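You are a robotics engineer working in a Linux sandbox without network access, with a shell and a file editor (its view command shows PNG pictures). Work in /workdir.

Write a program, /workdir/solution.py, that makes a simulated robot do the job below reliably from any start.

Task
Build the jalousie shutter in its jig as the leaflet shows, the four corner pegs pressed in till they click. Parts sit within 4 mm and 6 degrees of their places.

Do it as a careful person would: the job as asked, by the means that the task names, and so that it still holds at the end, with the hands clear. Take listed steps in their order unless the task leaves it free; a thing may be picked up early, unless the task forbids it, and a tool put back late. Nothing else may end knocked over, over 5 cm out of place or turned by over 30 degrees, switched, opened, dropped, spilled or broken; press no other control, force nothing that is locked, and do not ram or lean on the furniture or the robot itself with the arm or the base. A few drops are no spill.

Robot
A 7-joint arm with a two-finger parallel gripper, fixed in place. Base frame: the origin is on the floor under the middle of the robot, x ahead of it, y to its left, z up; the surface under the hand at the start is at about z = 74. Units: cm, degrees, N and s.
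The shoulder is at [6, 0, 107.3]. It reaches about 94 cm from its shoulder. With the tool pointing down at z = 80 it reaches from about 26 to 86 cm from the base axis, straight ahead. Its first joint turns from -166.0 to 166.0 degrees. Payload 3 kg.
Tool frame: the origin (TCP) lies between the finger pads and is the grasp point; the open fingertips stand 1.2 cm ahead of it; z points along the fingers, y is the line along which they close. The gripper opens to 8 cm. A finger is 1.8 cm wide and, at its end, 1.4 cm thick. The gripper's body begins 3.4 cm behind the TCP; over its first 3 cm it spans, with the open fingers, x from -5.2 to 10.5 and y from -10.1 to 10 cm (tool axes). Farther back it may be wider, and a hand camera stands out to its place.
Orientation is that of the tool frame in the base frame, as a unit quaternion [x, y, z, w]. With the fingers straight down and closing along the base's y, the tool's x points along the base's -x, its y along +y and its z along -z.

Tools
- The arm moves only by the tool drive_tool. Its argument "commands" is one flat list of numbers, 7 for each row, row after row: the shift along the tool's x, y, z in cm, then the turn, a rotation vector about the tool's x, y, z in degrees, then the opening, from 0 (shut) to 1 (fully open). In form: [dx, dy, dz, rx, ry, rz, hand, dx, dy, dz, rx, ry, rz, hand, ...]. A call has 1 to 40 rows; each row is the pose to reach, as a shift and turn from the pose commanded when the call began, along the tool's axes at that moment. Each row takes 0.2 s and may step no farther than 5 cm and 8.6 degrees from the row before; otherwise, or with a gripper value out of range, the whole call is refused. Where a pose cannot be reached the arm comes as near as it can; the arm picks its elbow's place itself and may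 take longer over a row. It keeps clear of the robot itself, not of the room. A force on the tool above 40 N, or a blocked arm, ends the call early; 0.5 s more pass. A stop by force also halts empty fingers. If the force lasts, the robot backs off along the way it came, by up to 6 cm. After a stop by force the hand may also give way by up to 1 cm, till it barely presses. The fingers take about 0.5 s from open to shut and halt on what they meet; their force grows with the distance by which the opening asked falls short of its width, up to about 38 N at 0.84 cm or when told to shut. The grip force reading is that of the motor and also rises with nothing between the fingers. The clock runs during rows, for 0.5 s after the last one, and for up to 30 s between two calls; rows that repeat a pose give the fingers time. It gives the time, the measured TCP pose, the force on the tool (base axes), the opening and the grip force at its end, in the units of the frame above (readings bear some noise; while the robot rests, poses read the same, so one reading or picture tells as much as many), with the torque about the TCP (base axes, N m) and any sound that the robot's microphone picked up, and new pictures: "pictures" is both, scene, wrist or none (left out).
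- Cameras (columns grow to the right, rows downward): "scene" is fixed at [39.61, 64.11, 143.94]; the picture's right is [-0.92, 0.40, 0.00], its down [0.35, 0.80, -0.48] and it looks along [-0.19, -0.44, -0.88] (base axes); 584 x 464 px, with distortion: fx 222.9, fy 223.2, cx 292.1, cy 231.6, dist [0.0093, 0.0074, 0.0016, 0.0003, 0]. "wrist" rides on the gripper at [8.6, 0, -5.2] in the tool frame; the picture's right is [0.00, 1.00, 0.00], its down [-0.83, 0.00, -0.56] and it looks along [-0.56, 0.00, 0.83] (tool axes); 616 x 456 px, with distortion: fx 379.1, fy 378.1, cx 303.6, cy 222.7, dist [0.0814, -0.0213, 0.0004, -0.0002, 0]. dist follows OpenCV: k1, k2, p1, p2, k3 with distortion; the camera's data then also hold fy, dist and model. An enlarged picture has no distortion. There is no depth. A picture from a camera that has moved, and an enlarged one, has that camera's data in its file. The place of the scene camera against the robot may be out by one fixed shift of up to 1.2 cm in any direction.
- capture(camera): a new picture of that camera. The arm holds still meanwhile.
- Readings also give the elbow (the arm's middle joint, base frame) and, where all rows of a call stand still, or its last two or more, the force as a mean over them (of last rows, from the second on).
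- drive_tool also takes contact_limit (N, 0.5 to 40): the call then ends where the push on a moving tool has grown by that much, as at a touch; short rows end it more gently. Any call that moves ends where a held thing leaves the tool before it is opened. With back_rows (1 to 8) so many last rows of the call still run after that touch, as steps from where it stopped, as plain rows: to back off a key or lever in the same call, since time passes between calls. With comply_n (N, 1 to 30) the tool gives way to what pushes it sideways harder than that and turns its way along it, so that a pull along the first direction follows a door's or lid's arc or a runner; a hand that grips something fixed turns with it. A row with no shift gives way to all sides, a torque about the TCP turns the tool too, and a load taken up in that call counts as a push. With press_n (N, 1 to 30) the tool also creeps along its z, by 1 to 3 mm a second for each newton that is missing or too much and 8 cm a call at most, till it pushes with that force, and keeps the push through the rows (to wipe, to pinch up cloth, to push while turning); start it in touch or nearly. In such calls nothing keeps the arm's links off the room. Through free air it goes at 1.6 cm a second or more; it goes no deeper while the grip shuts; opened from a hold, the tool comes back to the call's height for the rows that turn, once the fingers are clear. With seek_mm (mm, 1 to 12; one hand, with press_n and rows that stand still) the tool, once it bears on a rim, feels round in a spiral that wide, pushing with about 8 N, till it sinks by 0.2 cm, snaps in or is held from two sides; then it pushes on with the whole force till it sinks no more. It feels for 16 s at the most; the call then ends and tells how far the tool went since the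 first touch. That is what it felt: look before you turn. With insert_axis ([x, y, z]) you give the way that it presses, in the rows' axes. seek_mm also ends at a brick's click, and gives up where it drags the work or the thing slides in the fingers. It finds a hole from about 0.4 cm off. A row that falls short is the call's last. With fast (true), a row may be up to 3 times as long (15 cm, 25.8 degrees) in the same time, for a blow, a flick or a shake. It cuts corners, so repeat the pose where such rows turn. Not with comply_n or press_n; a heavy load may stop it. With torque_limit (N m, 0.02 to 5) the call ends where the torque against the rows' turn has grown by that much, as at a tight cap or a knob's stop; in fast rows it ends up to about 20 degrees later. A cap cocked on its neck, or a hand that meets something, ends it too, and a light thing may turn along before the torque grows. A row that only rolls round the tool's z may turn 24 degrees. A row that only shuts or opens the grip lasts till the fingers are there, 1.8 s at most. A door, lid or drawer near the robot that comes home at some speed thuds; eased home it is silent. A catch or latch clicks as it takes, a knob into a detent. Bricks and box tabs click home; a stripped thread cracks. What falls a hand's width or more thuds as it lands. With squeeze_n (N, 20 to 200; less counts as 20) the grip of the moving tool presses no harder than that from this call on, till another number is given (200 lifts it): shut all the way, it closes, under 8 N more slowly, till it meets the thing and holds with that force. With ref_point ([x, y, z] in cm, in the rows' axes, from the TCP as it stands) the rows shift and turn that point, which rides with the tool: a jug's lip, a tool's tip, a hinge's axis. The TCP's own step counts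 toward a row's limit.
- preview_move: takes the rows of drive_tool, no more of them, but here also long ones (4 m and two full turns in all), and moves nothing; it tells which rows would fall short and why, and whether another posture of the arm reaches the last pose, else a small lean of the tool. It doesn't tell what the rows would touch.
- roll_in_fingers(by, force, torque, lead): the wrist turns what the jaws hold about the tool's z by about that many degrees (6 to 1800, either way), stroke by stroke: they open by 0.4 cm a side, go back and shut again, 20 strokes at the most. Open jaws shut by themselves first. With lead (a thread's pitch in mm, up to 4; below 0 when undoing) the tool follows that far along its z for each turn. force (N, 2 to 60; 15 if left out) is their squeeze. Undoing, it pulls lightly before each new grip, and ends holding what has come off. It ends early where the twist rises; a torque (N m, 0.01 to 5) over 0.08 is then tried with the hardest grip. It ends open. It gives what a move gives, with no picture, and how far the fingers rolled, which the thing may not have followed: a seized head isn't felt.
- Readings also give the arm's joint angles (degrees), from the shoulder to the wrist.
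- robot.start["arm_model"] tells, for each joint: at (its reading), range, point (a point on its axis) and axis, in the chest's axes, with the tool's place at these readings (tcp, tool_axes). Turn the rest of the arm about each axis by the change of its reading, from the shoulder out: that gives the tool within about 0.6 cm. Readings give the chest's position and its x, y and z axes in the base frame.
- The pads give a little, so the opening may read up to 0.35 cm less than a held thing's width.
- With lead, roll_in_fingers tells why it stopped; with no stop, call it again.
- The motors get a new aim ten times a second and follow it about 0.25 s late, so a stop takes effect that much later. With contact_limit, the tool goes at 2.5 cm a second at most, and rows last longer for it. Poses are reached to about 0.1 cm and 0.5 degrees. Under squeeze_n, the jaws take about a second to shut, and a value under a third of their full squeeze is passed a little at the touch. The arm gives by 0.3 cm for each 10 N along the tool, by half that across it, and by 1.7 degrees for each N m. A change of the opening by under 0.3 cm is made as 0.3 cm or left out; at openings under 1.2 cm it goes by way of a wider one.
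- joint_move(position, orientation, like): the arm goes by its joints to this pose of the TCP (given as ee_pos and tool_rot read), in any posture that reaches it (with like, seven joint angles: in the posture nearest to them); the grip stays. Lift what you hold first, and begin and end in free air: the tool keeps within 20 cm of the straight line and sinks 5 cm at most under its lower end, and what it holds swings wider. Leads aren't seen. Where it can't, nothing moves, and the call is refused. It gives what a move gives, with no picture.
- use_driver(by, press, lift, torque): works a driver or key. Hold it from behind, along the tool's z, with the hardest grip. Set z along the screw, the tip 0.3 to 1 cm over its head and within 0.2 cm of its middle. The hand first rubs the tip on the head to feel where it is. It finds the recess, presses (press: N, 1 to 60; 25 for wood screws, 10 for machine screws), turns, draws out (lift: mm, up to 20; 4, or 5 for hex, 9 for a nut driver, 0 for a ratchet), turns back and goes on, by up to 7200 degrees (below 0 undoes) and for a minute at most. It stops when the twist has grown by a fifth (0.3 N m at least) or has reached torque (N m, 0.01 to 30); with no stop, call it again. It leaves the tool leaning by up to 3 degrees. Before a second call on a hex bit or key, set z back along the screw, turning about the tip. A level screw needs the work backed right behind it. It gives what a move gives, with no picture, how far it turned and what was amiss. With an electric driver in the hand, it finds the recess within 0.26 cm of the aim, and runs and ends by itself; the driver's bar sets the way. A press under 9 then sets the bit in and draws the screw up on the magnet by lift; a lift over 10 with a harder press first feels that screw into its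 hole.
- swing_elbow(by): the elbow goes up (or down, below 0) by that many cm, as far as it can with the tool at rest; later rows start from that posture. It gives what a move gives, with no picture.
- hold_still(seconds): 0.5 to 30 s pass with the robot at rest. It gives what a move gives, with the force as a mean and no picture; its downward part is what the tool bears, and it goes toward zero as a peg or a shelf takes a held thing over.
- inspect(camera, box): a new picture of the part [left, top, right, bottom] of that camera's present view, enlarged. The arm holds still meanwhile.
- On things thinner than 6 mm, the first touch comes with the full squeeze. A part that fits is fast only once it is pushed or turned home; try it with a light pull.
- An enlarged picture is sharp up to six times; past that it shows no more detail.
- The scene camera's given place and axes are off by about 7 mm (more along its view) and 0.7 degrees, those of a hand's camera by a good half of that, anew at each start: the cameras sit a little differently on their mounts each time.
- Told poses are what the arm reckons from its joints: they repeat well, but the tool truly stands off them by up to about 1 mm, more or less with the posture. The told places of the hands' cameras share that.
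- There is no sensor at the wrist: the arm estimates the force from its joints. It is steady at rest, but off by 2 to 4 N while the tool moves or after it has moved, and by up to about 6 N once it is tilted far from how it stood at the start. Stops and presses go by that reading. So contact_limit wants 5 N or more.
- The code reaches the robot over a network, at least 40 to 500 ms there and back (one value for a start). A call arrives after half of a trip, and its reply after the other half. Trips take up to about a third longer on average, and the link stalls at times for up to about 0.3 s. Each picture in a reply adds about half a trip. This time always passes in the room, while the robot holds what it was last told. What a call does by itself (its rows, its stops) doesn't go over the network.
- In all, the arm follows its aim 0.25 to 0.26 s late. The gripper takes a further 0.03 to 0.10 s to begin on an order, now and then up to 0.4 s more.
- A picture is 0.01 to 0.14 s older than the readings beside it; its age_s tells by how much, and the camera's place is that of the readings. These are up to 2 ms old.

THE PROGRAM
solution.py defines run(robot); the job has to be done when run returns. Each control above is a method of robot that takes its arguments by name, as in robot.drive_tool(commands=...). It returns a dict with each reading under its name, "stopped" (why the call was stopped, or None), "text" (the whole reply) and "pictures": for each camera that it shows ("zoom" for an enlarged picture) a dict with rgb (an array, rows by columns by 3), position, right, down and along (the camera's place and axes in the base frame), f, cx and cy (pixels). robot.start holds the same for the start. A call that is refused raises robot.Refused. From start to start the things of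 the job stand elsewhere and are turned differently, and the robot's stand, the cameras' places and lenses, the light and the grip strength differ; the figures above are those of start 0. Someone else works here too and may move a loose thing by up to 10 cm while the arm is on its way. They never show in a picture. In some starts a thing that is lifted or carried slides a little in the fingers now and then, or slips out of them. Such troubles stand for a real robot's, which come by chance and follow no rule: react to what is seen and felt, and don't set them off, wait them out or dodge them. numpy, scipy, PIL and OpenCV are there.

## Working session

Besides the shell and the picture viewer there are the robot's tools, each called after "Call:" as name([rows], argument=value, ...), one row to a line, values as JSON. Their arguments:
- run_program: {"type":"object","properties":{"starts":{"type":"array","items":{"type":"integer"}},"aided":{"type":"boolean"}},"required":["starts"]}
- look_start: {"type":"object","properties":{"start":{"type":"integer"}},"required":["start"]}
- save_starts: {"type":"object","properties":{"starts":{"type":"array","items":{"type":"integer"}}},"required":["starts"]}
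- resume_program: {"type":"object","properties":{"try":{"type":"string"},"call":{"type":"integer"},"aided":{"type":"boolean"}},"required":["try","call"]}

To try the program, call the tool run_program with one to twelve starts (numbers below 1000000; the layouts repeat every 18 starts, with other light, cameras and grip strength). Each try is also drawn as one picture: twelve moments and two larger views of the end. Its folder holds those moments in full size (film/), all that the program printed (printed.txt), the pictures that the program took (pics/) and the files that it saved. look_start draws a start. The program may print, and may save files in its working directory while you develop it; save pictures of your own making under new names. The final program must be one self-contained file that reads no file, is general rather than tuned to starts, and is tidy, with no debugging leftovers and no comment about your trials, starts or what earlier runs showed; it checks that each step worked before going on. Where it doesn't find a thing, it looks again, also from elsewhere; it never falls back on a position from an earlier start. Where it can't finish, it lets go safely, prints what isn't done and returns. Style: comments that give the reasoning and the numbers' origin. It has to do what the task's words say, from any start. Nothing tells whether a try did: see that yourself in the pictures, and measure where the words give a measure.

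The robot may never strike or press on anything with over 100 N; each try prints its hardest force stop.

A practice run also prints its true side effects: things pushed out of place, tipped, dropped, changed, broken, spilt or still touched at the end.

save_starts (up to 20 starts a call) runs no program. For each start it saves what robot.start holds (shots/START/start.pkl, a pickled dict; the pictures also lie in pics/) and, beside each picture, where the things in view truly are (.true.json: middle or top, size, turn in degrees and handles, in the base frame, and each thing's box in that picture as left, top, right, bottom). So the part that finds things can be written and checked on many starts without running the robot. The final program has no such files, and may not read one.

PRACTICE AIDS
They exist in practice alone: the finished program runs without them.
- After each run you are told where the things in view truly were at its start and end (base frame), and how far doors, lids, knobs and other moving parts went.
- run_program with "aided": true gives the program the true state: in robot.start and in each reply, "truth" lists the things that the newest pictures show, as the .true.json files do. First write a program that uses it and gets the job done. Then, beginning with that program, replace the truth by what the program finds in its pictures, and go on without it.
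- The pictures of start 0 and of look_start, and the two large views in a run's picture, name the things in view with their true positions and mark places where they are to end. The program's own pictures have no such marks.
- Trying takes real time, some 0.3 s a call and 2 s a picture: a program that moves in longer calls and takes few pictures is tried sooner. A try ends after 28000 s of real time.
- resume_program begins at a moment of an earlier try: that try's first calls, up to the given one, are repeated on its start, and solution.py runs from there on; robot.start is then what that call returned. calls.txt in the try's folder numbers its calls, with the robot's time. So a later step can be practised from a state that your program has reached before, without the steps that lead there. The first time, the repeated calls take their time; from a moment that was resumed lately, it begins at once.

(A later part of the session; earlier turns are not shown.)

```bash
cd /workdir && cat src/a_shapes.py src/b_vision.py
```

```text
"""Builds the jalousie shutter: rails, stiles, slats, cover strips, corner pegs.

Everything is found by laying wire models of the parts over the hand camera's pictures. The jig
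leaves about 1 mm of play, so the camera's mount is calibrated on the jig first, and before each
placing the held part and the jig are measured in one and the same picture.

Units are cm, degrees and N. Poses are 4 x 4 matrices. The jig's frame has its origin in the middle
of the plate's top, x along the long side to the robot's right and y away from the robot. A part's
frame has its origin in the part's middle, x along it and z up.
"""
import itertools

import cv2
import numpy as np
from numpy.linalg import inv, norm
from scipy.spatial.transform import Rotation


# ---------------------------------------------------------------------------------------------
# Poses
# ---------------------------------------------------------------------------------------------

def shift(x=0.0, y=0.0, z=0.0):
    pose = np.eye(4)
    pose[:3, 3] = x, y, z
    return pose


def turn(x=0.0, y=0.0, z=0.0):
    pose = np.eye(4)
    pose[:3, :3] = Rotation.from_rotvec([x, y, z], degrees=True).as_matrix()
    return pose


def from_six(six):
    """The pose for a shift and a rotation vector, or the poses for rows of them."""
    six = np.array(six, float)
    poses = np.tile(np.eye(4), (*six.shape[:-1], 1, 1))
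    poses[..., :3, 3] = six[..., :3]
    poses[..., :3, :3] = Rotation.from_rotvec(six[..., 3:], degrees=True).as_matrix()
    return poses


def offset(origin, pose):
    """Shift and rotation vector that lead from origin to pose, along origin's axes."""
    step = inv(origin) @ pose
    return np.r_[step[:3, 3], Rotation.from_matrix(step[:3, :3]).as_rotvec(degrees=True)]


def apply(pose, points):
    return np.asarray(points, float) @ pose[:3, :3].T + pose[:3, 3]


def apply_each(poses, points):
    return points @ poses[:, :3, :3].transpose(0, 2, 1) + poses[:, None, :3, 3]


def bearing(vector):
    return np.degrees(np.arctan2(vector[1], vector[0]))


def wrap(angle, low=-180.0):
    return (angle - low) % 360 + low


def raised(pose, by):
    return shift(z=by) @ pose


def at_height(pose, z):
    return raised(pose, z - pose[2, 3])


def box_distance(points, boxes):
    """Distance of each point from the nearest of the boxes [[low, high], ...]; below 0 inside."""
    beyond = np.maximum(boxes[:, 0] - points[:, None], points[:, None] - boxes[:, 1])
    return (norm(np.maximum(beyond, 0), axis=2) + np.minimum(beyond.max(2), 0)).min(1)


def behind(points, eye, boxes, margin):
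    """Which points the boxes, grown by margin, hide from the eye."""
    ray = (eye - points)[:, None] + 1e-9
    near = (boxes[:, 0] - margin - points[:, None]) / ray
    far = (boxes[:, 1] + margin - points[:, None]) / ray
    enter, leave = np.minimum(near, far).max(2), np.maximum(near, far).min(2)
    return ((leave > np.maximum(enter, 0)) & (enter < 1)).any(1)


# ---------------------------------------------------------------------------------------------
# The kit. Its measures were taken from close pictures of the parts.
# ---------------------------------------------------------------------------------------------

PLATE = 1.0                      # thickness of the jig's plate
FRAME = 3.8                      # height of rails and stiles; their half laps are half of it
POST = 4.2                       # the corner posts stand 0.4 over the frame and hold the strips too
HOLE_X, HOLE_Y = 15.3, 8.6       # peg holes, which are also the middle lines of rails and stiles
HOLE_RADIUS = 0.45
SLOT_LEAN = 40.0                 # the leaflet shows the slats leaning to the right, to +x
SLOT_WIDTH = 0.68
SLOTS = -10.8 + 2.7 * np.arange(9)       # x of each slot's middle line at the height SLOT_LEVEL
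SLOT_LEVEL = 2.05                        # there a seated slat has its middle
SHANK, SHANK_WIDTH = 4.4, 0.8             # of a peg
RACK_PITCH, PEG_PITCH = 2.4, 4.0
SAMPLE = 0.1                     # spacing of the points on a wire model's edges
X, Y, Z = np.eye(3)


def box(x, y, z):
    return np.sort(np.array([x, y, z], float).T, axis=0)


def centred(size):
    return np.array([-np.array(size) / 2, np.array(size) / 2])


def line(start, end, normal, other=None, smooth=False):
    """Samples of an edge, as rows of point, tangent, the normals of its two faces and a flag.

    A smooth edge is a facet's border on a round thing: it only shows as the outline.
    """
    start, end = np.array(start, float), np.array(end, float)
    length = norm(end - start)
    count = max(1, round(length / SAMPLE))
    points = start + (np.arange(count)[:, None] + 0.5) / count * (end - start)
    rest = np.r_[(end - start) / length, normal, normal if other is None else other, smooth]
    return np.hstack([points, np.tile(rest, (count, 1))])


def box_edges(boxes, rounding=0.0):
    """The convex edges of the solid that the boxes make up; rounded ones seem to lie a bit inward."""
    rows = []
    for (low, high), axis, a, b in itertools.product(boxes, range(3), (-1, 1), (-1, 1)):
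        along, first, second = np.roll(np.eye(3), -axis, axis=0)
        first, second = a * first, b * second
        middle, half = (low + high) / 2, (high - low) / 2
        corner = middle + (first + second) * half
        edge = line(corner - along * half, corner + along * half, first, second)
        for side in (first - second, second - first):
            edge = edge[box_distance(edge[:, :3] + 0.01 * side, boxes) > 0]
        edge[:, :3] -= rounding * (first + second)
        rows.append(edge)
    return np.vstack(rows)


def ring(centre, radius, face, flank=None, smooth=False):
    """A level circle between two faces whose normals are given as (outward, upward)."""
    rows = []
    for angle in np.linspace(0, 2 * np.pi, round(2 * np.pi * radius / SAMPLE), endpoint=False):
        out = np.cos(angle) * X + np.sin(angle) * Y
        normals = [n[0] * out + n[1] * Z for n in (face, flank or face)]
        rows.append(np.r_[centre + radius * out, np.cross(Z, out), *normals, smooth])
    return np.array(rows)


def cylinder(radius, low, high, count=36):
    rows = []
    for angle in np.arange(count) * 2 * np.pi / count:
        before, out, after = (np.cos(a) * X + np.sin(a) * Y
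                              for a in angle + np.array([-1, 0, 1]) * np.pi / count)
        rows.append(line(radius * out + low * Z, radius * out + high * Z, before, after, True))
    return np.vstack(rows)


def holes(x, low, high):
    return np.vstack([ring(np.array([end * x, 0, z]), HOLE_RADIUS, (0, up))
                      for end in (-1, 1) for z, up in ((low, -1), (high, 1))])


class Shape:
    """A wire model: edge samples, boxes for what it hides or blocks, points that show its colour."""

    def __init__(self, name, colour, boxes, edges, core):
        self.name, self.colour = name, colour
        self.boxes, self.edges, self.core = np.array(boxes), edges, np.array(core, float)
        self.corners = np.array([corner for low, high in self.boxes for corner in itertools.product(*zip(low, high))])
        self.size = np.ptp(self.corners, axis=0)


def along_x(half, y=(0.0,), z=0.0):
    return [(x, across, z) for x in np.linspace(-half, half, 9) for across in y]


def rail_shape():
    boxes = np.array([box((-10, 10), (-1.7, 1.7), (-1.9, 0)), box((-7.15, 7.15), (-1.7, 1.7), (0, 1.9))])
    edges = np.vstack([box_edges(boxes), holes(HOLE_Y, -1.9, 0)])
    return Shape('rail', 'blue', boxes, edges, along_x(7.0, (-1.0, 1.0), -0.5))


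def stile_shape(side):
    """A stile whose slots open to side * y and lean to +x; side 0 leaves the slots out."""
    boxes = np.array([box((-17, 17), (-1.4, 1.4), (0, 1.9)), box((-13.57, 13.57), (-1.4, 1.4), (-1.9, 0))])
    edges = np.vstack([box_edges(boxes), holes(HOLE_X, 0, 1.9)])
    if side:
        # A slot is 0.9 deep. Its mouth runs from 0.75 to 2.0 past the slot's middle, and the
        # overhanging lip stands at 0.88, 0.1 under the top.
        mouth = ((edges[:, None, 0] - SLOTS > 0.7) & (edges[:, None, 0] - SLOTS < 2.05)).any(1)
        edges = edges[~(mouth & (side * edges[:, 1] > 1.3) & (edges[:, 2] > 1.8))]
        lips = [line((x + 0.88, side * 0.6, 1.8), (x + 0.88, side * 1.3, 1.8), Z) for x in SLOTS]
        backs = [line((x + 0.95, side * 0.5, 1.9), (x + 1.65, side * 0.5, 1.9), Z) for x in SLOTS]
        edges = np.vstack([edges, *lips, *backs])
    return Shape('stile', 'blue', boxes, edges, along_x(14.0, (-0.6, 0.6), 1.2))


def strip_shape():
    boxes = np.array([centred((34, 2.8, 1.0))])
    edges = np.vstack([box_edges(boxes), holes(HOLE_X, -0.5, 0.5)])
    return Shape('cover strip', 'blue', boxes, edges, along_x(14.0, (-0.6, 0.6)))


def slat_shape():
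    boxes = np.array([centred((15.8, 0.6, 3.8))])
    edges = box_edges(boxes, 0.012)
    edges[abs(edges[:, 3]) < 0.5, 12] = 1        # rounded by 1 mm, the short edges are only crisp as outlines
    return Shape('slat', 'white', boxes, edges, along_x(7.0, z=1.2))


def peg_shape():
    # The shank is 0.8 by 4.4, the head 1.6 by 1.4, chamfered to 1.2 at its top.
    boxes = [box((-0.35, 0.35), (-0.35, 0.35), (-2.9, 1.5)), box((-0.7, 0.7), (-0.7, 0.7), (1.5, 2.9))]
    edges = np.vstack([cylinder(0.8, 1.55, 2.55), cylinder(0.4, -2.5, 1.5),
                       ring(2.9 * Z, 0.6, (0, 1), (0.83, 0.55)),
                       ring(2.6 * Z, 0.8, (0.83, 0.55), (1, 0), True),
                       ring(1.5 * Z, 0.8, (1, 0), (0, -1)),
                       ring(-2.9 * Z, 0.29, (0.95, -0.3), (0, -1))])
    return Shape('peg', 'wood', boxes, edges, [(0, 0, z) for z in (-2, -1, 0, 1, 1.7, 2.1, 2.5)])


def jig_shape():
    boxes = [box((-18.4, 18.4), (-11.4, 11.4), (-PLATE, 0))]
    for end in (-1, 1):
        boxes.append(box((end * 12.9, end * 13.5), (-3, 3), (0, 0.3)))
        for side in (-1, 1):
            boxes.append(box((end * 17.1, end * 18.3), (side * 7.1, side * 11.3), (0, POST)))
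            boxes.append(box((end * 14.1, end * 17.1), (side * 10.1, side * 11.3), (0, POST)))
    boxes = np.array(boxes)
    return Shape('jig', 'wood', boxes, box_edges(boxes, 0.025), along_x(16.0, (-9.0, 0.0, 9.0)))


RAIL, STRIP, SLAT, PEG, JIG = rail_shape(), strip_shape(), slat_shape(), peg_shape(), jig_shape()
STILE, SLOTTED = stile_shape(0), {side: stile_shape(side) for side in (-1, 1)}
KIT = {RAIL: 2, STILE: 2, SLAT: 9, STRIP: 2, PEG: 4}
# The holders, with their origins on the table. Slats stand on the rack's floor, 0.8 up, between
# teeth; pegs stand 0.4 up in their block.
RACK_BOXES = np.array([box((-5.0, 5.0), (-11.1, 11.1), (0, 1.85))])
BLOCK_BOXES = np.array([box((-7.7, 7.7), (-1.7, 1.7), (0, 2.6))])
RACK_SEATS = [shift(0, RACK_PITCH * (i - 4), 0.8 + 1.9) for i in range(9)]
BLOCK_SEATS = [shift(PEG_PITCH * (i - 1.5), 0, 0.4 + 2.9) for i in range(4)]


class Thing:
    def __init__(self, shape, pose):
        self.shape, self.pose = shape, pose

    @property
    def corners(self):
        return apply(self.pose, self.shape.corners)

    def distance(self, points):
        return box_distance(apply(inv(self.pose), points), self.shape.boxes)

    def roll(self):
        """The quarter turns about its length, in degrees, by which it lies off its feet."""
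        return max((0, 90, 180, 270), key=lambda roll: (self.pose @ turn(x=roll))[2, 2])

    def section(self):
        """Its width and height as it lies."""
        return self.shape.size[[2, 1]] if self.roll() % 180 else self.shape.size[1:]


def holder_shape(part, seats):
    """A holder with parts in these seats. The rack shows by its slats, the block by itself too."""
    name, boxes = ('rack', RACK_BOXES) if part is SLAT else ('block', BLOCK_BOXES)
    if not seats:
        return Shape(name, 'wood', boxes, box_edges(boxes), [])
    edges = np.vstack([part.edges + np.r_[seat[:3, 3], np.zeros(10)] for seat in seats])
    solids = np.vstack([boxes] + [part.boxes + seat[:3, 3] for seat in seats])
    if part is SLAT:
        edges, core = edges[edges[:, 2] > 3.0], np.vstack([apply(s, part.core[::2]) for s in seats])
    else:
        edges, core = np.vstack([edges[edges[:, 2] > 2.7], box_edges(boxes)]), along_x(6.8, (-0.8, 0.8), 2)
    return Shape(name, part.colour, solids, edges, core)


# ---------------------------------------------------------------------------------------------
# Vision
# ---------------------------------------------------------------------------------------------

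def finger_boxes(opening):
    """Pads and the flared backs of both fingers, in the tool's frame."""
    inner = opening / 2
    return np.array([box((-0.9, 0.9), (side * (inner + a), side * (inner + b)), z)
                     for side in (-1, 1)
                     for a, b, z in ((0, 1.4, (-0.5, 1.0)), (0.7, 2.0, (-1.6, -0.5)), (1.3, 2.6, (-3.4, -1.6)))])


class View:
    """A picture with its camera's pose; tool and opening tell where the fingers were."""

    BINS = 8

    def __init__(self, picture, mount=None):
        self.rgb = np.asarray(picture['rgb'], np.uint8)
        self.told = shift(*picture['position'])
        axes = np.column_stack([picture['right'], picture['down'], picture['along']])
        self.told[:3, :3] = Rotation.from_matrix(axes).as_matrix()
        self.pose = self.told if mount is None else self.told @ mount
        self.focal = np.array([picture['f'], picture.get('fy', picture['f'])], float)
        self.centre = np.array([picture['cx'], picture['cy']], float)
        self.dist = np.array(picture.get('dist', np.zeros(5)), float)
        self.tool, self.opening = None, 0.0
        self.smooth = cv2.GaussianBlur(self.rgb.astype(np.float32), (0, 0), 0.7)
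        # The table's hue is 10 to 18 degrees, the wood's 34 to 41, the paint's 205 to 222.
        hue, saturation, value = cv2.split(cv2.cvtColor(self.smooth / 255, cv2.COLOR_RGB2HSV))
        self.colours = {'blue': (hue > 180) & (hue < 260) & (saturation > 0.12),
                        'wood': (hue > 25) & (hue < 55) & (saturation > 0.3),
                        'white': (saturation < np.where((hue > 25) & (hue < 70), 0.47, 0.3)) & (value > 0.1)}
        self.distances, self.threshold = self.edge_maps()

    def edge_maps(self, explained=()):
        """For each of 8 edge directions, every pixel's distance from the nearest such edge.

        The edges of the things given as explained are left out.
        """
        image = cv2.GaussianBlur(self.smooth, (0, 0), 0.6)
        dx, dy = cv2.Sobel(image, cv2.CV_32F, 1, 0), cv2.Sobel(image, cv2.CV_32F, 0, 1)
        channel = (dx * dx + dy * dy).argmax(2)[..., None]
        dx, dy = (np.take_along_axis(d, channel, 2)[..., 0] for d in (dx, dy))
        grain = float(np.median(np.hypot(dx, dy)))
        low = max(10.0, 2.5 * grain)
        edges = cv2.Canny((8 * dx).astype(np.int16), (8 * dy).astype(np.int16), 8 * low, 14 * low,
                          L2gradient=True)
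        for thing in explained:
            samples = self.visible(thing.shape, thing.pose, [other for other in explained if other is not thing])
< truncated lines 334-430 >
...e]) ** 2)
        best = np.arange(len(uv)), merit.argmax(1)
        bend = np.minimum(before[best] - 2 * here[best] + after[best], -1e-6)
        misses = steps[best[1]] + 0.25 * np.clip((before[best] - after[best]) / bend, -1, 1)
        return points, np.einsum('ni,nij->nj', across, slopes), misses, peaks[best], scale


def facing(edges, eyes):
    """For each eye (in the shape's frame), which edge samples face it."""
    first, second = (eyes @ edges[:, k:k + 3].T > (edges[:, :3] * edges[:, k:k + 3]).sum(1) for k in (6, 9))
    return np.where(edges[:, 12] > 0, first ^ second, first | second)


def thinned(edges, count):
    """About count samples. Those across the shape are kept best: few of them fix it lengthwise."""
    lengthwise = abs(edges[:, 3]) > 0.99
    return np.vstack([group[np.unique(np.linspace(0, len(group) - 1, min(len(group), count // 2)).astype(int))]
                      for group in (edges[lengthwise], edges[~lengthwise])])


def normal_equations(view, edges, pose, slack):
    """Robust least squares terms for a step of the shape's pose (first six) and the camera's."""
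    points, gradient, misses, found, scale = view.match(edges, pose, slack)
    own = gradient @ (inv(view.pose) @ pose)[:3, :3]
    jacobian = np.hstack([own, np.radians(np.cross(edges[:, :3], own)),
                          -gradient, -np.radians(np.cross(points, gradient))])
    # An edge is good to half a pixel and the model to 0.2 mm. Neighbouring samples err alike,
    # so each counts as a tenth of a measurement.
    noise = np.hypot(0.5, 0.02 * scale)
    weights = 0.1 * found / noise ** 2 / (1 + (misses / (noise + 0.4 * slack * scale)) ** 2) ** 2
    return jacobian.T @ (weights[:, None] * jacobian), jacobian.T @ (weights * misses)


def refine(views, shape, pose, spread, others=(), slacks=(0.3, 0.2, 0.1, 0.05, 0.02, 0.0), prior=None):
    """Fits the pose to the pictures' edges; spread tells how far it may be off prior, per axis."""
    prior = pose if prior is None else prior
    stiffness = 1 / np.maximum(spread, 1e-4) ** 2
    for slack in slacks:
        matrix, vector = np.diag(stiffness), stiffness * offset(pose, prior)
        for view in views:
            edges = view.visible(shape, pose, others)
            if len(edges):
                terms = normal_equations(view, edges, pose, slack)
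                matrix, vector = matrix + terms[0][:6, :6], vector + terms[1][:6]
        pose = pose @ from_six(np.linalg.solve(matrix, vector))
    return pose


def sharpness(view, shape, pose, others=(), tolerance=0.03):
    """The share of the shape's edges that the view shows within a pixel and tolerance cm."""
    edges = view.visible(shape, pose, others)
    if len(edges) < 15:
        return 0.0
    _, _, misses, found, scale = view.match(edges, pose, 0.03)
    good = found & (abs(misses) < 0.9 + tolerance * scale)
    # Edges along and across count apart, or a long part would pass anywhere along its line.
    lengthwise = abs(edges[:, 3]) > 0.99
    shares = [good[group].mean() for group in (lengthwise, ~lengthwise) if group.sum() >= 4]
    return float(np.prod(shares) ** (1 / len(shares)))


def quality(view, shape, pose, others=()):
    """How well the view bears out the shape at this pose, 0 to 1, by its edges and its colour."""
    core = apply(pose, shape.core)
    right, inside = view.coloured(core, shape.colour)
    plain = inside & ~view.hidden(core, others)
    colour = (right[plain].sum() + 1) / (plain.sum() + 1)
    return sharpness(view, shape, pose, others) * min(1.0, colour / 0.8)


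def shown(view, shape, pose, others):
    """The share of the shape that the view has in plain sight."""
    core = apply(pose, shape.core)
    return (view.project(core)[1] & ~view.hidden(core, others)).mean()


def overlaps(thing, others):
    return any(other.distance(apply(thing.pose, thing.shape.core)).min() < 0 for other in others)


def best_nearby(view, shape, pose, ranges, slack, others=(), pivot=None):
    """Tries the pose shifted and turned over a grid; ranges holds the values for each of six axes.

    They are the pose's own axes, or those of pivot.
    """
    edges = view.visible(shape, pose, others)
    if len(edges) < 10:
        return pose
    pivot = pose if pivot is None else pivot
    steps = np.array(list(itertools.product(*ranges)), float)
    poses = pivot @ from_six(steps) @ (inv(pivot) @ pose)
    # Of equal fits the one nearest to the given pose wins.
    strain = norm(steps / (abs(steps).max(0) + 1e-9), axis=1)
    return poses[(view.agreement(thinned(edges, 200), poses, slack) - 0.02 * strain).argmax()]


def span(half, step):
    count = int(round(half / step))
    return np.arange(-count, count + 1) * step


def level_spread(pose, flat=0.5, height=0.05, yaw=2.0):
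    """Spread for a thing that rests on a level surface, along its own axes."""
    upright = abs(pose[2, :3]) > 0.7
    return np.r_[np.where(upright, height, flat), np.where(upright, yaw, 0.03)]


def search(view, shape, rest, centre, radius, step=0.4, turns=180, others=(), count=6):
    """Finds the shape within radius of centre, at any yaw; rest gives its height and attitude.

    Gives [(quality, pose)], the best first. Places are sifted by colour, then ranked by their
    edges, and the best few are fitted properly.
    """
    line_steps = span(radius, step)
    spots = np.stack(np.meshgrid(line_steps, line_steps, [0.0]), -1).reshape(-1, 3)
    spots = spots[norm(spots, axis=1) <= radius] + (centre[0], centre[1], 0)
    spots = spots[view.project(spots + rest[:3, 3])[1]]
    core = shape.core[np.random.default_rng(0).permutation(len(shape.core))]
    # A step of yaw moves the shape's ends by about one step of the grid.
    yaw_step = min(12.0, np.degrees(1.3 * step / (shape.size.max() / 2)))
    poses = []
    for yaw in np.arange(0, turns, yaw_step):
        pose, left, wrong = turn(z=yaw) @ rest, spots, np.zeros(len(spots))
        for seen, point in enumerate(apply(pose, core)):
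            right, inside = view.coloured(left + point, shape.colour)
            wrong = wrong + (inside & ~right) + 0.3 * ~inside
            keep = wrong <= 1.0 + 0.2 * seen
            left, wrong = left[keep], wrong[keep]
        batch = np.tile(pose, (len(left), 1, 1))
        batch[:, :3, 3] += left
        poses.append(batch)
    poses = np.concatenate(poses)
    if not len(poses):
        return []
    upward = shape.edges[~behind(shape.edges[:, :3], 60 * rest[2, :3], shape.boxes, -0.06)]
    for samples, keep in ((50, 4000), (260, 600)):
        poses = poses[np.argsort(-view.agreement(thinned(upward, samples), poses, 0.45 * step))[:keep]]
    found = []
    while len(poses) and len(found) < count:
        pose = refine([view], shape, poses[0], level_spread(poses[0], 1.0, 0.15, 4.0), others,
                      np.array([1.0, 0.8, 0.5, 0.25, 0.1, 0.0]) * step)
        found.append((quality(view, shape, pose, others), pose))
        apart = norm(poses[:, :3, 3] - poses[0, :3, 3], axis=1) > 3 * step
        poses = poses[apart | (np.einsum('nij,ij->n', poses[:, :3, :3], poses[0, :3, :3]) < 2.97)]
    return sorted(found, key=lambda item: -item[0])


def likely_poses(views, shape, near, others, random):
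    """Random poses near a point of the table that put the shape on its colour in all the views."""
    def coloured(points):
        seen = [view.coloured(points, shape.colour) for view in views]
        return np.all([right | ~inside for right, inside in seen], 0) & (sum(inside for _, inside in seen) > 1)

    spots = near + random.uniform((-16, -16, 0.2), (16, 16, 9), (400000, 3))
    spots = spots[coloured(spots)]
    for other in others:
        spots = spots[other.distance(spots) > 0.2]
    if not len(spots):
        return np.zeros((0, 4, 4))
    count, length = 600000, shape.size.max()
    spots = spots[random.integers(len(spots), size=count)]
    # Nothing here is over 6 cm tall, which limits how steeply a long part can lean on it.
    yaws, slopes = random.uniform(-np.pi, np.pi, count), random.triangular(-1, 0, 1, count) * min(1.2, 13 / length)
    axes = np.c_[np.cos(yaws) * np.cos(slopes), np.sin(yaws) * np.cos(slopes), -np.sin(slopes)]
    left = np.flatnonzero(spots[:, 2] - abs(axes[:, 2]) * length / 2 > near[2])
    wrong = np.zeros(len(left))
    for share in (0.4, -0.4, 0.2, -0.2, 0.3, -0.3, 0.1, -0.1):
        wrong += ~coloured(spots[left] + share * length * axes[left])
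        left, wrong = left[wrong < 3], wrong[wrong < 3]
    left = np.resize(left[np.argsort(wrong, kind='stable')[:12000]], 24000 * bool(len(left)))
    rolls = np.pi / 2 * random.integers(4, size=len(left)) + random.laplace(0, 0.25, len(left))
    poses = from_six(np.c_[spots[left], Rotation.from_euler('ZYX', np.c_[yaws[left], slopes[left], rolls]).as_rotvec(True)])
    return poses @ lengthwise_frame(shape).T


def lengthwise_frame(shape):
    """A turn of the shape's frame that brings x along the shape; only a peg is longest along z."""
    return turn(y=-90) if shape is PEG else np.eye(4)


def hunt(views, shape, near, others):
    """Finds a shape that may lie anyhow near a point of the table. Gives its quality and pose.

    Random poses climb by random steps toward the edges that the other things don't explain.
    """
    random = np.random.default_rng(0)
    for view in views:
        view.distances = view.edge_maps(others)[0]

    def score(poses, samples, slack):
        sunk = np.maximum(near[2] - apply_each(poses, shape.corners)[..., 2].min(1), 0)
        return sum(view.agreement(thinned(shape.edges, samples), poses, slack) for view in views) - 0.5 * sunk

    poses = likely_poses(views, shape, near, others, random)
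    if not len(poses):
        return 0.0, None
    poses = poses[np.argsort(-score(poses, 110, 0.35))]
    frame, swing = lengthwise_frame(shape), np.degrees(2 / shape.size.max())
    for keep, size in ((400, 1.0), (300, 0.8), (200, 0.7), (150, 0.5), (100, 0.4), (80, 0.3), (60, 0.2), (40, 0.1)):
        steps = size * random.normal(size=(keep, 30, 6)) * (1.5, 0.5, 0.5, 15, 0.5 * swing, 0.5 * swing)
        steps *= random.random(steps.shape) < 0.6
        steps[:, 0], steps[:, 1:4] = 0, [(0, 0, 0, roll, 0, 0) for roll in (90, 180, 270)]
        tried = (np.resize(poses, (keep, 1, 4, 4)) @ frame) @ from_six(steps.reshape(-1, 6)).reshape(keep, 30, 4, 4) @ frame.T
        scores = score(tried.reshape(-1, 4, 4), 170, 0.3 * size).reshape(keep, 30)
        poses = tried[np.arange(keep), scores.argmax(1)][np.argsort(-scores.max(1))]
    found = []
    while len(poses) and len(found) < 12:
        for roll in (0, 90, 180, 270) if len(found) < 8 else (0,):
            pose = refine(views, shape, poses[0] @ frame @ turn(x=roll) @ frame.T, [1, 1, 1, 8, 8, 8], others)
            if not overlaps(Thing(shape, pose), others):
                found.append((np.mean([quality(view, shape, pose, others) for view in views]), pose))
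        poses = poses[norm(poses[:, :3, 3] - poses[0, :3, 3], axis=1) > 0.6]
    return max(found, key=lambda item: item[0], default=(0.0, None))


def register(view, fixed, others=(), slacks=(0.2, 0.1, 0.05, 0.02, 0.0), doubt=1.0):
    """Moves the view's camera till the fixed things lie where it shows them.

    The arm's own reckoning is off by up to 1 mm and 0.2 degrees, which changes with its posture.
    Gives the transform from true poses to the ones that the arm has to be told there.
    """
    reckoned = view.pose
    stiffness = 1 / (doubt * np.array([0.1, 0.1, 0.1, 0.2, 0.2, 0.2])) ** 2
    shown = [view.visible(thing.shape, thing.pose, [t for t in (*fixed, *others) if t is not thing])
             for thing in fixed]
    for slack in slacks:
        matrix, vector = np.diag(stiffness), stiffness * offset(view.pose, reckoned)
        for thing, edges in zip(fixed, shown):
            if len(edges):
                terms = normal_equations(view, edges, thing.pose, slack)
                matrix, vector = matrix + terms[0][6:, 6:], vector + terms[1][6:]
        view.pose = view.pose @ from_six(np.linalg.solve(matrix, vector))
    view.tool = view.pose @ inv(reckoned) @ view.tool
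    return reckoned @ inv(view.pose)


def calibrate(views, pose):
    """Fits the hand camera's mount and the jig's pose to views of the jig from all sides.

    The unknowns are the jig's step (the table is level), the mount (off by about 4 mm and 0.4
    degrees, as given) and the arm's own small error in each view.
    """
    stiffness = 1 / np.r_[1, 1, 1, 0.1, 0.1, 2, [0.4] * 6, np.tile(np.repeat([0.05, 0.1], 3), len(views))] ** 2
    state, blocks = np.zeros(len(stiffness)), np.eye(len(stiffness)).reshape(-1, 6, len(stiffness))
    for view, own in zip(views, blocks[2:]):
        # With the hand turned round the mount's error counts twice, so each view is first laid on by itself.
        seen = best_nearby(view, JIG, pose, (span(2.7, 0.3), span(2.7, 0.3), span(1.0, 0.5), [0], [0], span(1, 1)), 0.15)
        state += offset(view.told, pose @ inv(seen) @ view.told) @ own
    for slack in (0.3, 0.3, 0.2, 0.1, 0.05, 0.0, 0.0):
        matrix, vector, jig = np.diag(stiffness), -stiffness * state, pose @ from_six(state[:6])
        for view, own in zip(views, blocks[2:]):
            picked = np.vstack([blocks[0], blocks[1] + own])
            view.pose = view.told @ from_six(picked[6:] @ state)
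            edges = view.visible(JIG, jig, ())
            if len(edges):
                terms = normal_equations(view, edges, jig, slack)
                matrix, vector = matrix + picked.T @ terms[0] @ picked, vector + picked.T @ terms[1]
        state += np.linalg.solve(matrix, vector)
    dbg('calib', state[:12], abs(state[12:]).reshape(-1, 6).max(0), [round(quality(v, JIG, jig), 2) for v in views])  #DBG
    return from_six(state[6:12]), pose @ from_six(state[:6])


def slotted(stile, views):
    """The stile with its slots put in, turned so that they lean to its +x; None if it's unclear.

    The row of mouths lies off the stile's middle. Of the four spots 12.2 from the middle, at
    either end and on either side, only one has a mouth; the others are plain.
    """
    spots = list(itertools.product((1, -1), (1, -1)))
    roughness = np.zeros(4)
    for view in views:
        patches = [view.project(apply(stile.pose, [[(end * x, side * y, 1.9) for x in np.arange(11.2, 13.1, 0.1)]
                                                   for y in (0.8, 0.95, 1.1)])) for end, side in spots]
        if all(inside.all() for _, inside in patches):
            for k, (uv, _) in enumerate(patches):
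                shades = cv2.remap(view.smooth, uv.astype(np.float32), None, cv2.INTER_LINEAR).mean((0, 2))
                roughness[k] += shades.std() / shades.mean()
    dbg('rough', roughness * 100)  #DBG
    if roughness.max() <= 1.8 * np.sort(roughness)[-2]:
        return None
    end, side = spots[roughness.argmax()]
    return Thing(SLOTTED[end * side], stile.pose @ turn(z=90 - 90 * end))
```

```bash
cd /workdir && sed -n 45,155p src/b_vision.py; cat src/c_arm.py
```

```text
        grain = float(np.median(np.hypot(dx, dy)))
        low = max(10.0, 2.5 * grain)
        edges = cv2.Canny((8 * dx).astype(np.int16), (8 * dy).astype(np.int16), 8 * low, 14 * low,
                          L2gradient=True)
        for thing in explained:
            samples = self.visible(thing.shape, thing.pose, [other for other in explained if other is not thing])
            for u, v in self.project(apply(thing.pose, samples[:, :3]))[0]:
                cv2.circle(edges, (round(u), round(v)), 3, 0, -1)
        direction = (np.arctan2(dy, dx) / np.pi + 0.5) * self.BINS
        maps = []
        for k in range(self.BINS):
            alike = abs((direction - k + self.BINS / 2) % self.BINS - self.BINS / 2) < 1.0
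            maps.append(cv2.distanceTransform((~(alike & (edges > 0))).astype(np.uint8), cv2.DIST_L2, 3))
        return np.array(maps), low / 4

    def pixels(self, points):
        """Pixels of points given in the camera's frame, and whether they lie in the picture."""
        depth = np.maximum(points[..., 2], 1e-3)
        x, y = np.clip(points[..., 0] / depth, -1.6, 1.6), np.clip(points[..., 1] / depth, -1.6, 1.6)
        k1, k2, p1, p2, k3 = self.dist
        r2 = x * x + y * y
        gain = 1 + r2 * (k1 + r2 * (k2 + r2 * k3))
        u = self.centre[0] + self.focal[0] * (x * gain + 2 * p1 * x * y + p2 * (r2 + 2 * x * x))
        v = self.centre[1] + self.focal[1] * (y * gain + p1 * (r2 + 2 * y * y) + 2 * p2 * x * y)
        rows, columns = self.rgb.shape[:2]
        inside = (depth > 1) & (r2 < 2.5) & (u > 3) & (u < columns - 4) & (v > 3) & (v < rows - 4)
        return np.stack([u, v], -1), inside

    def project(self, points):
        return self.pixels(apply(inv(self.pose), points))

    def coloured(self, points, colour):
        """Which points show this colour, and which lie in the picture at all."""
        uv, inside = self.project(points)
        uv = (uv * inside[..., None] + 0.5).astype(int)
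        return self.colours[colour][uv[..., 1], uv[..., 0]] & inside, inside

    def hidden(self, points, things):
        """Which points the fingers or these things hide."""
        screens = [(thing.pose, thing.shape.boxes, -0.06) for thing in things]
        if self.tool is not None:
            screens.append((self.tool, finger_boxes(self.opening), 0.08))
        hidden = np.zeros(len(points), bool)
        for pose, boxes, margin in screens:
            back = inv(pose)
            hidden |= behind(apply(back, points), apply(back, self.pose[:3, 3]), boxes, margin)
        return hidden

    def visible(self, shape, pose, others):
        """The shape's edge samples that this view should show, about 4 pixels apart or more."""
        edges = shape.edges[facing(shape.edges, apply(inv(pose), self.pose[:3, 3])[None])[0]]
        uv, inside = self.project(apply(pose, edges[:, :3]))
        lengths = norm(self.project(apply(pose, edges[:, :3] + SAMPLE * edges[:, 3:6]))[0] - uv, axis=1)
        edges = edges[np.diff(np.floor(np.cumsum(inside * np.minimum(lengths / 4, 1)) + 0.5), prepend=0) > 0]
        return edges[~self.hidden(apply(pose, edges[:, :3]), [Thing(shape, pose), *others])]

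    def agreement(self, edges, poses, slack):
        """For each pose, the share of the edge samples with a like edge within about slack cm.

        Samples outside the picture count as half a miss, so that a thing mostly in view wins.
        """
        scores = []
        for start in range(0, len(poses), 2000):
            local = (inv(self.pose) @ poses[start:start + 2000]).astype(np.float32)
            axes, origins = local[:, :3, :3].transpose(0, 2, 1), local[:, None, :3, 3]
            points = edges[:, :3].astype(np.float32) @ axes + origins
            tangents = edges[:, 3:6].astype(np.float32) @ axes
            shown = facing(edges, -(origins @ local[:, :3, :3])[:, 0])
            uv, inside = self.pixels(points)
            uv = (uv * inside[..., None] + 0.5).astype(int)
            way = tangents[..., :2] * points[..., 2:] - points[..., :2] * tangents[..., 2:]
            bins = np.rint(np.arctan2(way[..., 1], way[..., 0]) / np.pi * self.BINS).astype(int) % self.BINS
            reach = 1.0 + slack * self.focal[0] / np.maximum(points[..., 2], 1)
            hits = np.exp(-0.5 * (self.distances[bins, uv[..., 1], uv[..., 0]] / reach) ** 2)
            scores.append((hits * (shown & inside)).sum(1) / ((shown * (0.5 + 0.5 * inside)).sum(1) + 1))
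        return np.concatenate(scores)

    def match(self, edges, pose, slack):
        """Looks across each edge sample for the picture's edge, up to slack cm and 2 pixels away.

        Gives the samples in the camera's frame, the gradient of their offset from the edge, that
        offset in pixels, whether there is an edge at all, and the pixels to a cm.
        """
        local = inv(self.pose) @ pose
        points = apply(local, edges[:, :3])
        uv = self.pixels(points)[0]
        slopes = np.stack([self.pixels(points + 1e-3 * axis)[0] - uv for axis in np.eye(3)], 2) / 1e-3
        along = np.einsum('nij,nj->ni', slopes, edges[:, 3:6] @ local[:3, :3].T)
        along /= norm(along, axis=1, keepdims=True) + 1e-9
        across = along[:, ::-1] * (1, -1)
        scale = self.focal[0] / points[:, 2]
        reach = np.minimum(2.0 + slack * scale, 30.0)
        steps = np.arange(-np.ceil(reach.max()) - 2, np.ceil(reach.max()) + 2.1, 0.5)
        profile = 0
        for aside in (-1.5, 0, 1.5):
            grid = (uv[:, None] + steps[:, None] * across[:, None] + aside * along[:, None]).astype(np.float32)
            profile += cv2.remap(self.smooth, grid[..., 0], grid[..., 1], cv2.INTER_LINEAR,
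                                 borderMode=cv2.BORDER_REPLICATE) / 3
        slope = norm(profile[:, 2:] - profile[:, :-2], axis=2)
        before, here, after, steps = slope[:, :-2], slope[:, 1:-1], slope[:, 2:], steps[2:-2]
        peaks = (here >= before) & (here > after) & (here > self.threshold) & (abs(steps) <= reach[:, None])
        # The root keeps a strong edge nearby from stealing a faint one that is right on the spot.
        merit = peaks * np.sqrt(here) * np.exp(-(steps / reach[:, None]) ** 2)
        best = np.arange(len(uv)), merit.argmax(1)
        bend = np.minimum(before[best] - 2 * here[best] + after[best], -1e-6)
        misses = steps[best[1]] + 0.25 * np.clip((before[best] - after[best]) / bend, -1, 1)
        return points, np.einsum('ni,nij->nj', across, slopes), misses, peaks[best], scale


def facing(edges, eyes):
    """For each eye (in the shape's frame), which edge samples face it."""
# ---------------------------------------------------------------------------------------------
# The arm
# ---------------------------------------------------------------------------------------------

FULL_OPENING = 8.0
FINGERTIP = 1.2                          # ahead of the TCP
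CAMERA = shift(8.6, 0.0, -5.2) @ turn(y=-34.37) @ turn(z=90)     # as given, in the tool's frame


def facing_down(heading=0.0, lean=0.0):
    """The tool's attitude with the camera looking toward heading and the fingers leaning that way."""
    return turn(z=heading) @ turn(y=180 - lean)


def tilt_and_heading(pose):
    """Splits the tool's attitude into a turn about the vertical and then a tilt about a level axis."""
    axis = np.cross(-Z, pose[:3, 2])
    tilt = axis / (norm(axis) + 1e-12) * np.degrees(np.arctan2(norm(axis), -pose[2, 2]))
    return tilt, bearing(-(turn(*-tilt) @ pose)[:3, 0])


def hand_points(opening):
    """Points on the fingers and on the underside of the hand, in the tool's frame."""
    fingers = [(x, side * (opening / 2 + y), z) for x in (-0.9, 0, 0.9) for side in (-1, 1)
               for y, z in ((0, 1.2), (0.7, 1.2), (1.4, 1.2), (1.4, 0.2), (1.4, -0.8), (2.0, -1.6), (2.6, -2.4))]
    body = [(x, y, -3.45) for x in (-2, 0, 2) for y in np.linspace(-9.4, 9.4, 39)]
    corners = [(x, y, z) for x in (-2, 0, 2) for y in (-10.1, 10.1) for z in np.arange(-4.3, -9, -0.5)]
    brackets = [(x, y, z) for x, z in ((-5.2, -4.4), (9.9, -4.9)) for y in np.linspace(-3, 3, 7)]
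    return np.array(fingers + body + corners + brackets)


def clearance(tool, opening, things):
    """How near the hand comes to any of the things."""
    points = apply(tool, hand_points(opening))
    return min(thing.distance(points).min() for thing in things)


def way_out(tool):
    """The steepest way up that stays between the pads."""
    way = Z - tool[2, 1] * tool[:3, 1]
    return way / norm(way)


class Mishap(Exception):
    """A step went wrong and may be tried again."""


class Arm:
    def __init__(self, robot):
        self.robot, self.reply = robot, robot.start
        self.shoulder = np.add(robot.start['chest position'], (6.0, 0.0, 0.0))
        self.aim, self.asked = self.pose, FULL_OPENING
        self.load = None                 # the held part, in the tool's frame
        self.let_go = None               # the part that last left the fingers, where it did so
        self.mount = np.eye(4)           # the hand camera's true pose against its told one
        self.camera_shifts = []

    @property
    def pose(self):
        pose = shift(*self.reply['ee_pos'])
        pose[:3, :3] = Rotation.from_quat(self.reply['tool_rot']).as_matrix()
        return pose

    def twist(self, pose):
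        """About what the last joint reads at this pose; its range is -209 to 119."""
        return wrap(bearing(pose[:3, 3] - self.shoulder) - tilt_and_heading(pose)[1], -225)

    def reaches(self, pose):
        # The last joint lies 20.7 behind the TCP and 8.8 beside the wrist's centre, which the arm
        # holds easily from 28 to 69.5 from the shoulder.
        flange = pose[:3, 3] - 20.7 * pose[:3, 2] - self.shoulder
        stretch = np.hypot(norm(flange[:2]) - 8.8, flange[2])
        return 28 < stretch < 69.5 and -190 < self.twist(pose) < 106

    def drive(self, poses, **options):
        """Runs through the poses, one a row. Tells whether it got there without a stop."""
        rows = [np.r_[offset(self.aim, pose), self.asked / FULL_OPENING] for pose in poses]
        try:
            self.reply = self.robot.drive_tool(commands=np.ravel(rows).tolist(), **options)
        except self.robot.Refused as refusal:
            raise Mishap(f'the arm refused a move ({refusal})') from refusal
        log_call(self, poses[-1], options)  #DBG
        # Rows count from the commanded pose, which isn't told. It is tracked, and pulled toward the
        # noisier reading a little at a time; after a stop only the reading is left.
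        miss = offset(poses[-1], self.pose)
        followed = not self.reply['stopped'] and norm(miss[:3]) < 0.2 and norm(miss[3:]) < 0.8
        self.aim = poses[-1] @ from_six(0.3 * miss) if followed else self.pose
        if self.load and (self.reply['opening'] < 0.15 or 'left the tool' in (self.reply['stopped'] or '')):
            self.unload()
            raise Mishap(f'a {self.let_go.shape.name} slipped out of the fingers')
        return not self.reply['stopped'] and norm(miss[:3]) < 1.0 and norm(miss[3:]) < 2.0

    def path(self, start, end, step):
        """Rows from start to end that ease in and out and turn the way the last joint allows."""
        first, last = (np.r_[tilt_and_heading(pose)[0], bearing(pose[:3, 3] - self.shoulder) - self.twist(pose)]
                       for pose in (start, end))
        count = int(1.3 * max(norm(end[:3, 3] - start[:3, 3]) / step, norm(last - first) / 7.5)) + 1
        poses = []
        for k in range(1, count + 1):
            share = k / count - 0.3 * np.sin(2 * np.pi * k / count) / (2 * np.pi)
            attitude = first + share * (last - first)
            pose = turn(*attitude[:3]) @ facing_down(attitude[3])
            pose[:3, 3] = start[:3, 3] + share * (end[:3, 3] - start[:3, 3])
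            poses.append(pose)
        return poses

    def move(self, *stations, step=4.0, picture=False, exact=False, **options):
        """Goes straight from station to station, with a row's rest at each as the arm lags."""
        poses = []
        for start, end in zip((self.aim, *stations), stations):
            poses += self.path(start, end, step) + [end]
        if exact:
            # The arm drops the last 0.7 mm and 0.35 degrees of a move that fades out, so end briskly.
            poses[-1:] = [raised(stations[-1], 0.3) @ turn(z=1.5)] * 2 + [stations[-1]] * 2
        if picture:
            poses.append(stations[-1])
        while poses:
            # A call holds 40 rows, and its turns are only unambiguous up to half a turn.
            count = next((k for k, pose in enumerate(poses[:40]) if norm(offset(self.aim, pose)[3:]) > 160), 40)
            rows, poses = poses[:count], poses[count:]
            if not self.drive(rows, **options, **({'pictures': 'wrist'} if picture and not poses else {})):
                return False
        return True

    def over(self, pose, floor):
        """The pose, raised as far as it takes to keep the hand and its load above floor."""
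        points = np.vstack([hand_points(self.asked)] + ([self.load.corners] if self.load else []))
        return raised(pose, max(0.0, floor - apply(pose, points)[:, 2].min()))

    def travel(self, goal, floor, *vias, **options):
        """Goes to the goal by way of the vias, keeping above floor except for straight up and down."""
        stations = [self.over(pose, floor) for pose in (self.aim, *vias, goal)]
        up, down = (station[2, 3] > pose[2, 3] + 0.1 for station, pose in ((stations[0], self.aim), (stations[-1], goal)))
        if not self.move(*stations[1 - up:len(stations) - 1 + down], goal, **options):
            raise Mishap('the arm did not get to where it was sent')

    def feel(self, goal, limit=8.0):
        """Creeps to the goal till something is touched. Gives how far short of it the tool stands."""
        way = goal[:3, 3] - self.aim[:3, 3]
        self.move(goal, step=0.5, contact_limit=limit)
        return (goal[:3, 3] - self.pose[:3, 3]) @ way / norm(way)

    def straighten(self):
        """Puts the elbow back on top; it wanders aside over many moves, and that costs reach."""
        if abs(self.reply['joint angles'][2]) > 20:
            self.reply = self.robot.swing_elbow(by=15.0)
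            log_call(self, self.aim, {'swing': 1})  #DBG
            self.aim = self.pose

    def set_opening(self, opening):
        self.unload()
        self.asked = opening
        self.drive([self.aim] * 2)
        return self.reply['opening']

    def unload(self):
        if self.load:
            self.load, self.let_go = None, Thing(self.load.shape, self.pose @ self.load.pose)

    def withdraw(self, distance, **options):
        self.move(shift(*(distance * way_out(self.aim))) @ self.aim, step=1.5, **options)

    def press(self, poses, force, way=-Z, **options):
        """Runs through the poses while it bears this way with this force."""
        self.drive(poses, press_n=force, insert_axis=(way @ self.aim[:3, :3]).tolist(), **options)

    def view(self):
        """The hand camera's picture of this moment."""
        pictures = self.reply.get('pictures') or {}
        if 'wrist' not in pictures:
            pictures = self.robot.capture(camera='wrist')['pictures']
        picture = pictures['wrist']
        # The camera's told place is steadier than the tool's reading, but has one shift against it.
        self.camera_shifts.append(picture['position'] - (self.pose @ CAMERA)[:3, 3])
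        view = View({**picture, 'position': picture['position'] - np.median(self.camera_shifts, axis=0)}, self.mount)
        view.tool, view.opening = view.told @ inv(CAMERA), self.reply['opening']
        if norm(self.aim - view.tool) < 0.2:
            self.aim = self.aim @ from_six(0.6 * offset(self.aim, view.tool))
        return view
```

```bash
cd /workdir && cat src/d_job.py
```

```text
# ---------------------------------------------------------------------------------------------
# The bench: what lies where
# ---------------------------------------------------------------------------------------------

TABLE = 74.0
TALLEST = 6.2            # over the table: the pegs in their block, and the tallest thing at the start
SURE = 0.7               # true finds have a quality of about 0.9 and more, false ones under 0.65
LIKELY = 0.55            # enough for a thing that is expected at that very place
HOLDERS = {SLAT: 'rack', PEG: 'block'}


class Bench:
    def __init__(self, arm):
        self.arm, self.table = arm, TABLE
        self.jig, self.built, self.loose = None, [], []
        self.emptied = []        # holders with nothing left in them
        self.lost = []           # things as they were last seen, to be sought there
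        self.seats = {SLAT: list(RACK_SEATS), PEG: list(BLOCK_SEATS)}       # the holders' filled ones
        self.area = None         # an outline within which there is surely table

    @property
    def fixed(self):
        return [self.jig, *self.built]

    @property
    def top(self):
        return max([self.table + TALLEST] + [thing.corners[:, 2].max() for thing in self.loose])

    def besides(self, *things):
        return [thing for thing in self.fixed + self.loose + self.emptied if thing not in things]

    def obstacles(self, *things):
        """All but these things, and the table; it is set 0.2 low, as the fingertips may come nearer to it."""
        slab = Shape('table', None, [box((-99, 99), (-99, 99), (-9, -PLATE - 0.2))], None, [])
        return self.besides(*things) + [Thing(slab, self.jig.pose)]

    def known(self, name):
        return [thing for thing in self.loose if thing.shape.name == name]

    def placed(self, name):
        return [thing for thing in self.built if thing.shape.name == name]

    def unseen(self, kind):
        """How many parts of this kind aren't accounted for."""
        return KIT[kind] - len(self.placed(kind.name) + self.known(kind.name) + self.seats.get(kind, []))

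    def lose(self, thing):
        self.loose.remove(thing)
        self.lost.append(thing)

    # -- Looking ---------------------------------------------------------------------------

    def look(self, pose):
        self.arm.asked = FULL_OPENING
        self.arm.travel(pose, self.top + 2.3, picture=True)
        view = self.arm.view()
        self.arm.straighten()
        return view

    def look_at(self, point, distance, headings, leans=range(-25, 35, 5)):
        """Looks at a point of the jig's frame, as steeply as the arm can; headings are the jig's too."""
        for lean, heading in itertools.product(leans, headings):
            pose = self.jig.pose @ facing_down(heading, lean)
            pose[:3, 3] = apply(self.jig.pose, point) - pose[:3, :3] @ apply(CAMERA, distance * Z)
            if self.arm.reaches(pose):
                return self.look(pose)
        return self.look(self.arm.aim)

    def spot_jig(self):
        """Finds the jig in the scene picture, and makes sure of it with the hand camera. Gives that view."""
        robot, first, rest = self.arm.robot, self.arm.aim, shift(z=TABLE + PLATE)
        for swing in (0, -35, 35, -70):
            # Swung aside, the arm hides something else, and the hand camera sees another part of the table.
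            views = [self.look(turn(z=swing) @ first)] if swing else []
            views.append(View((robot.capture(camera='scene') if swing else robot.start)['pictures']['scene']))
            for _, pose in itertools.chain(*(search(view, JIG, rest, (0, 0), 95, step=1.5, count=3)[:2] for view in views)):
                away = pose[:2, 1] @ (pose[:2, 3] - self.arm.shoulder[:2]) > 0
                self.jig = Thing(JIG, at_height(pose @ turn(z=180 * (not away)), TABLE + PLATE))
                view = self.look_at((0, 0, 0), 36, [90])
                for score, pose in search(view, JIG, rest, self.jig.pose[:3, 3], 4, step=0.7, count=2):
                    dbg('spot', round(score, 2), loud=score < 0.7)  #DBG
                    if score > 0.4:
                        self.jig.pose = pose @ turn(z=180 * (pose[:3, 0] @ self.jig.pose[:3, 0] < 0))
                        return view
        raise Mishap('the jig is not to be seen')

    def explore(self):
        """Finds the jig, calibrates the hand camera on it and looks for the parts on either side."""
        self.arm.mount = np.eye(4)
        views = [self.spot_jig(), self.look_at((30, 0, 0), 42, [80]), self.look_at((0, -3, 0), 35, [90], [15, 5])]
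        views += [self.look(self.jig.pose @ shift(0, -4, 24) @ facing_down(heading)) for heading in (60, 160, 260)]
        views.append(self.look_at((-29, 0, 0), 44, [270]))
        self.arm.mount, self.jig.pose = calibrate(views, self.jig.pose)
        dbg('mount', offset(np.eye(4), self.arm.mount), 'jig', xyy(self.jig.pose))  #DBG
        if np.median([quality(view, JIG, self.jig.pose) for view in views]) < LIKELY:
            raise Mishap('the views of the jig do not agree')
        self.table = self.jig.pose[2, 3] - PLATE
        for view in (views[1], views[6], views[0], views[5]):
            view.pose, view.tool = view.told @ self.arm.mount, view.told @ inv(CAMERA)
            self.survey(view)
        self.area = cv2.convexHull(np.vstack([thing.corners[:, :2] for thing in self.besides()]).astype(np.float32))

    def track(self, thing, view, others, least=SURE):
        """Fits the thing anew near its last place, and tells whether it is there."""
        pose = refine([view], thing.shape, thing.pose, level_spread(thing.pose, 0.5, 0.1), others,
                      (0.4, 0.3, 0.2, 0.1, 0.05, 0, 0))
        score = quality(view, thing.shape, pose, others)
        dbg('track', thing.shape.name, offset(thing.pose, pose), round(score, 2))  #DBG
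        if score > least:
            thing.pose = pose
        return score > least

    def survey(self, view, kinds=KIT):
        """Forgets the loose things that this view shows to be gone, and looks for the missing ones."""
        for thing in list(self.loose):
            others = self.besides(thing)
            if shown(view, thing.shape, thing.pose, others) > 0.8 and not self.track(thing, view, others):
                self.loose.remove(thing)
        wanted = [(holder_shape(kind, seats), 0.0, 1 - len(self.known(HOLDERS[kind])))
                  for kind, seats in self.seats.items() if seats]
        rests = {SLAT: RACK_SEATS[0][2, 3], PEG: BLOCK_SEATS[0][2, 3]}
        wanted += [(kind, rests.get(kind, kind.size[2] / 2), self.unseen(kind)) for kind in kinds]
        for shape, rest, count in wanted:
            if count < 1:
                continue
            # A holder that is partly empty differs from itself turned round.
            turns = 180 if shape in KIT or np.allclose(shape.corners.mean(0)[:2], 0) else 360
            hits = search(view, shape, shift(z=self.table + rest), self.jig.pose[:3, 3], 75, turns=turns, others=self.besides())
            dbg('search', shape.name, [(round(q, 2), xyy(inv(self.jig.pose) @ p).round(1).tolist()) for q, p in hits if q > 0.5])  #DBG
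            for score, pose in hits:
                thing, others = Thing(shape, pose), self.besides()
                if count and score > SURE and shown(view, shape, pose, others) > 0.8 and not overlaps(thing, others):
                    thing = slotted(thing, [view]) if shape is STILE else thing
                    if thing:
                        self.loose.append(thing)
                        count -= 1
        show('survey', view, self.loose)  #DBG

    def look_around(self, pose, kinds=KIT):
        view = self.look_at((inv(self.jig.pose) @ pose)[:3, 3] * (1, 1, 0), 44, [90, 270])
        self.survey(view, kinds)
        return view

    def find_fallen(self, kind, near):
        """Looks from three sides for a part that may lie anyhow, and on anything, near this pose."""
        point = (inv(self.jig.pose) @ near)[:3, 3] * (1, 1, 0)
        # The hand stays on the side of the jig's near edge, away from the leaflet and the walls.
        heading = bearing(point - (0, -30, 0))
        views = [self.look_at(point, 38, [heading, heading + 180])]
        self.survey(views[0], ())
        for side in (-1, 1):
            views.append(self.look_at(point, 33, heading + side * np.array([60, 45, 30]), range(-10, 35, 5)))
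        score, pose = hunt(views, kind, at_height(near, self.table)[:3, 3], self.besides())
        dbg('hunt', kind.name, round(score, 2), None if pose is None else offset(self.jig.pose, pose), loud=True)  #DBG
        for view in views: show('hunt', view, self.besides() + [Thing(kind, pose)] * (pose is not None))  #DBG
        if score < LIKELY:
            return
        part = Thing(kind, pose)
        if kind in (SLAT, STRIP) and pose[2, 2] < 0:
            part.pose = pose @ turn(x=180)
        if kind is STILE and not part.roll():
            part = slotted(part, views)
        if part:
            self.loose.append(part)

    def find(self, name, kind):
        """The loose thing of this name that lies nearest to the jig; kind is it, or stands in it."""
        places = [self.jig.pose @ shift(x, y) for x, y in itertools.product((0, 24, -24, 44, -44), (-12, 8))]
        for place in places:
            if not self.known(name):
                self.look_around(place)
        if not self.known(name) and name != kind.name:
            # The holder isn't filled as it should be, so its parts are sought one by one.
            self.seats[kind] = []
            raise Mishap(f'the {name} is not to be seen')
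        for place in places:
            if not self.known(name):
                self.find_fallen(kind, place)
        if not self.known(name):
            raise Mishap(f'no {name} is to be seen')
        return min(self.known(name), key=lambda thing: norm(thing.pose[:3, 3] - self.jig.pose[:3, 3]))

    def seek(self, kind):
        """Looks for the parts of this kind, and for holders, where they were lost or let go."""
        lost, self.lost, self.arm.let_go = self.lost + [self.arm.let_go] * bool(self.arm.let_go), [], None
        for thing in lost:
            if self.unseen(kind) or thing.shape.name in HOLDERS.values():
                self.look_around(thing.pose)
            if self.unseen(kind):
                self.find_fallen(kind, thing.pose)

    # -- Free room -------------------------------------------------------------------------

    def sites(self, length):
        """Frames all over the table, in the jig's frame, with room for this length along their y."""
        frames = from_six(list(itertools.product(range(-50, 51, 2), range(-22, 9, 2), [-PLATE], [0], [0], range(0, 360, 15))))
        ends = apply_each(frames, np.array([-Y, Y]) * 0.42 * length)
        on_table = [all(cv2.pointPolygonTest(self.area, tuple(end[:2]), False) > 0 for end in pair)
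                    for pair in apply(self.jig.pose, ends)]
        # The leaflet stands behind the jig, from y = 14 on.
        return frames[on_table & (ends[..., 1].max(1) < 12)]

    def room(self, frames, points, part):
        """For each frame, how near its points come to anything but the part."""
        points = apply_each(self.jig.pose @ frames, points).reshape(-1, 3)
        return np.min([thing.distance(points) for thing in self.besides(part)], axis=0).reshape(len(frames), -1).min(1)
```

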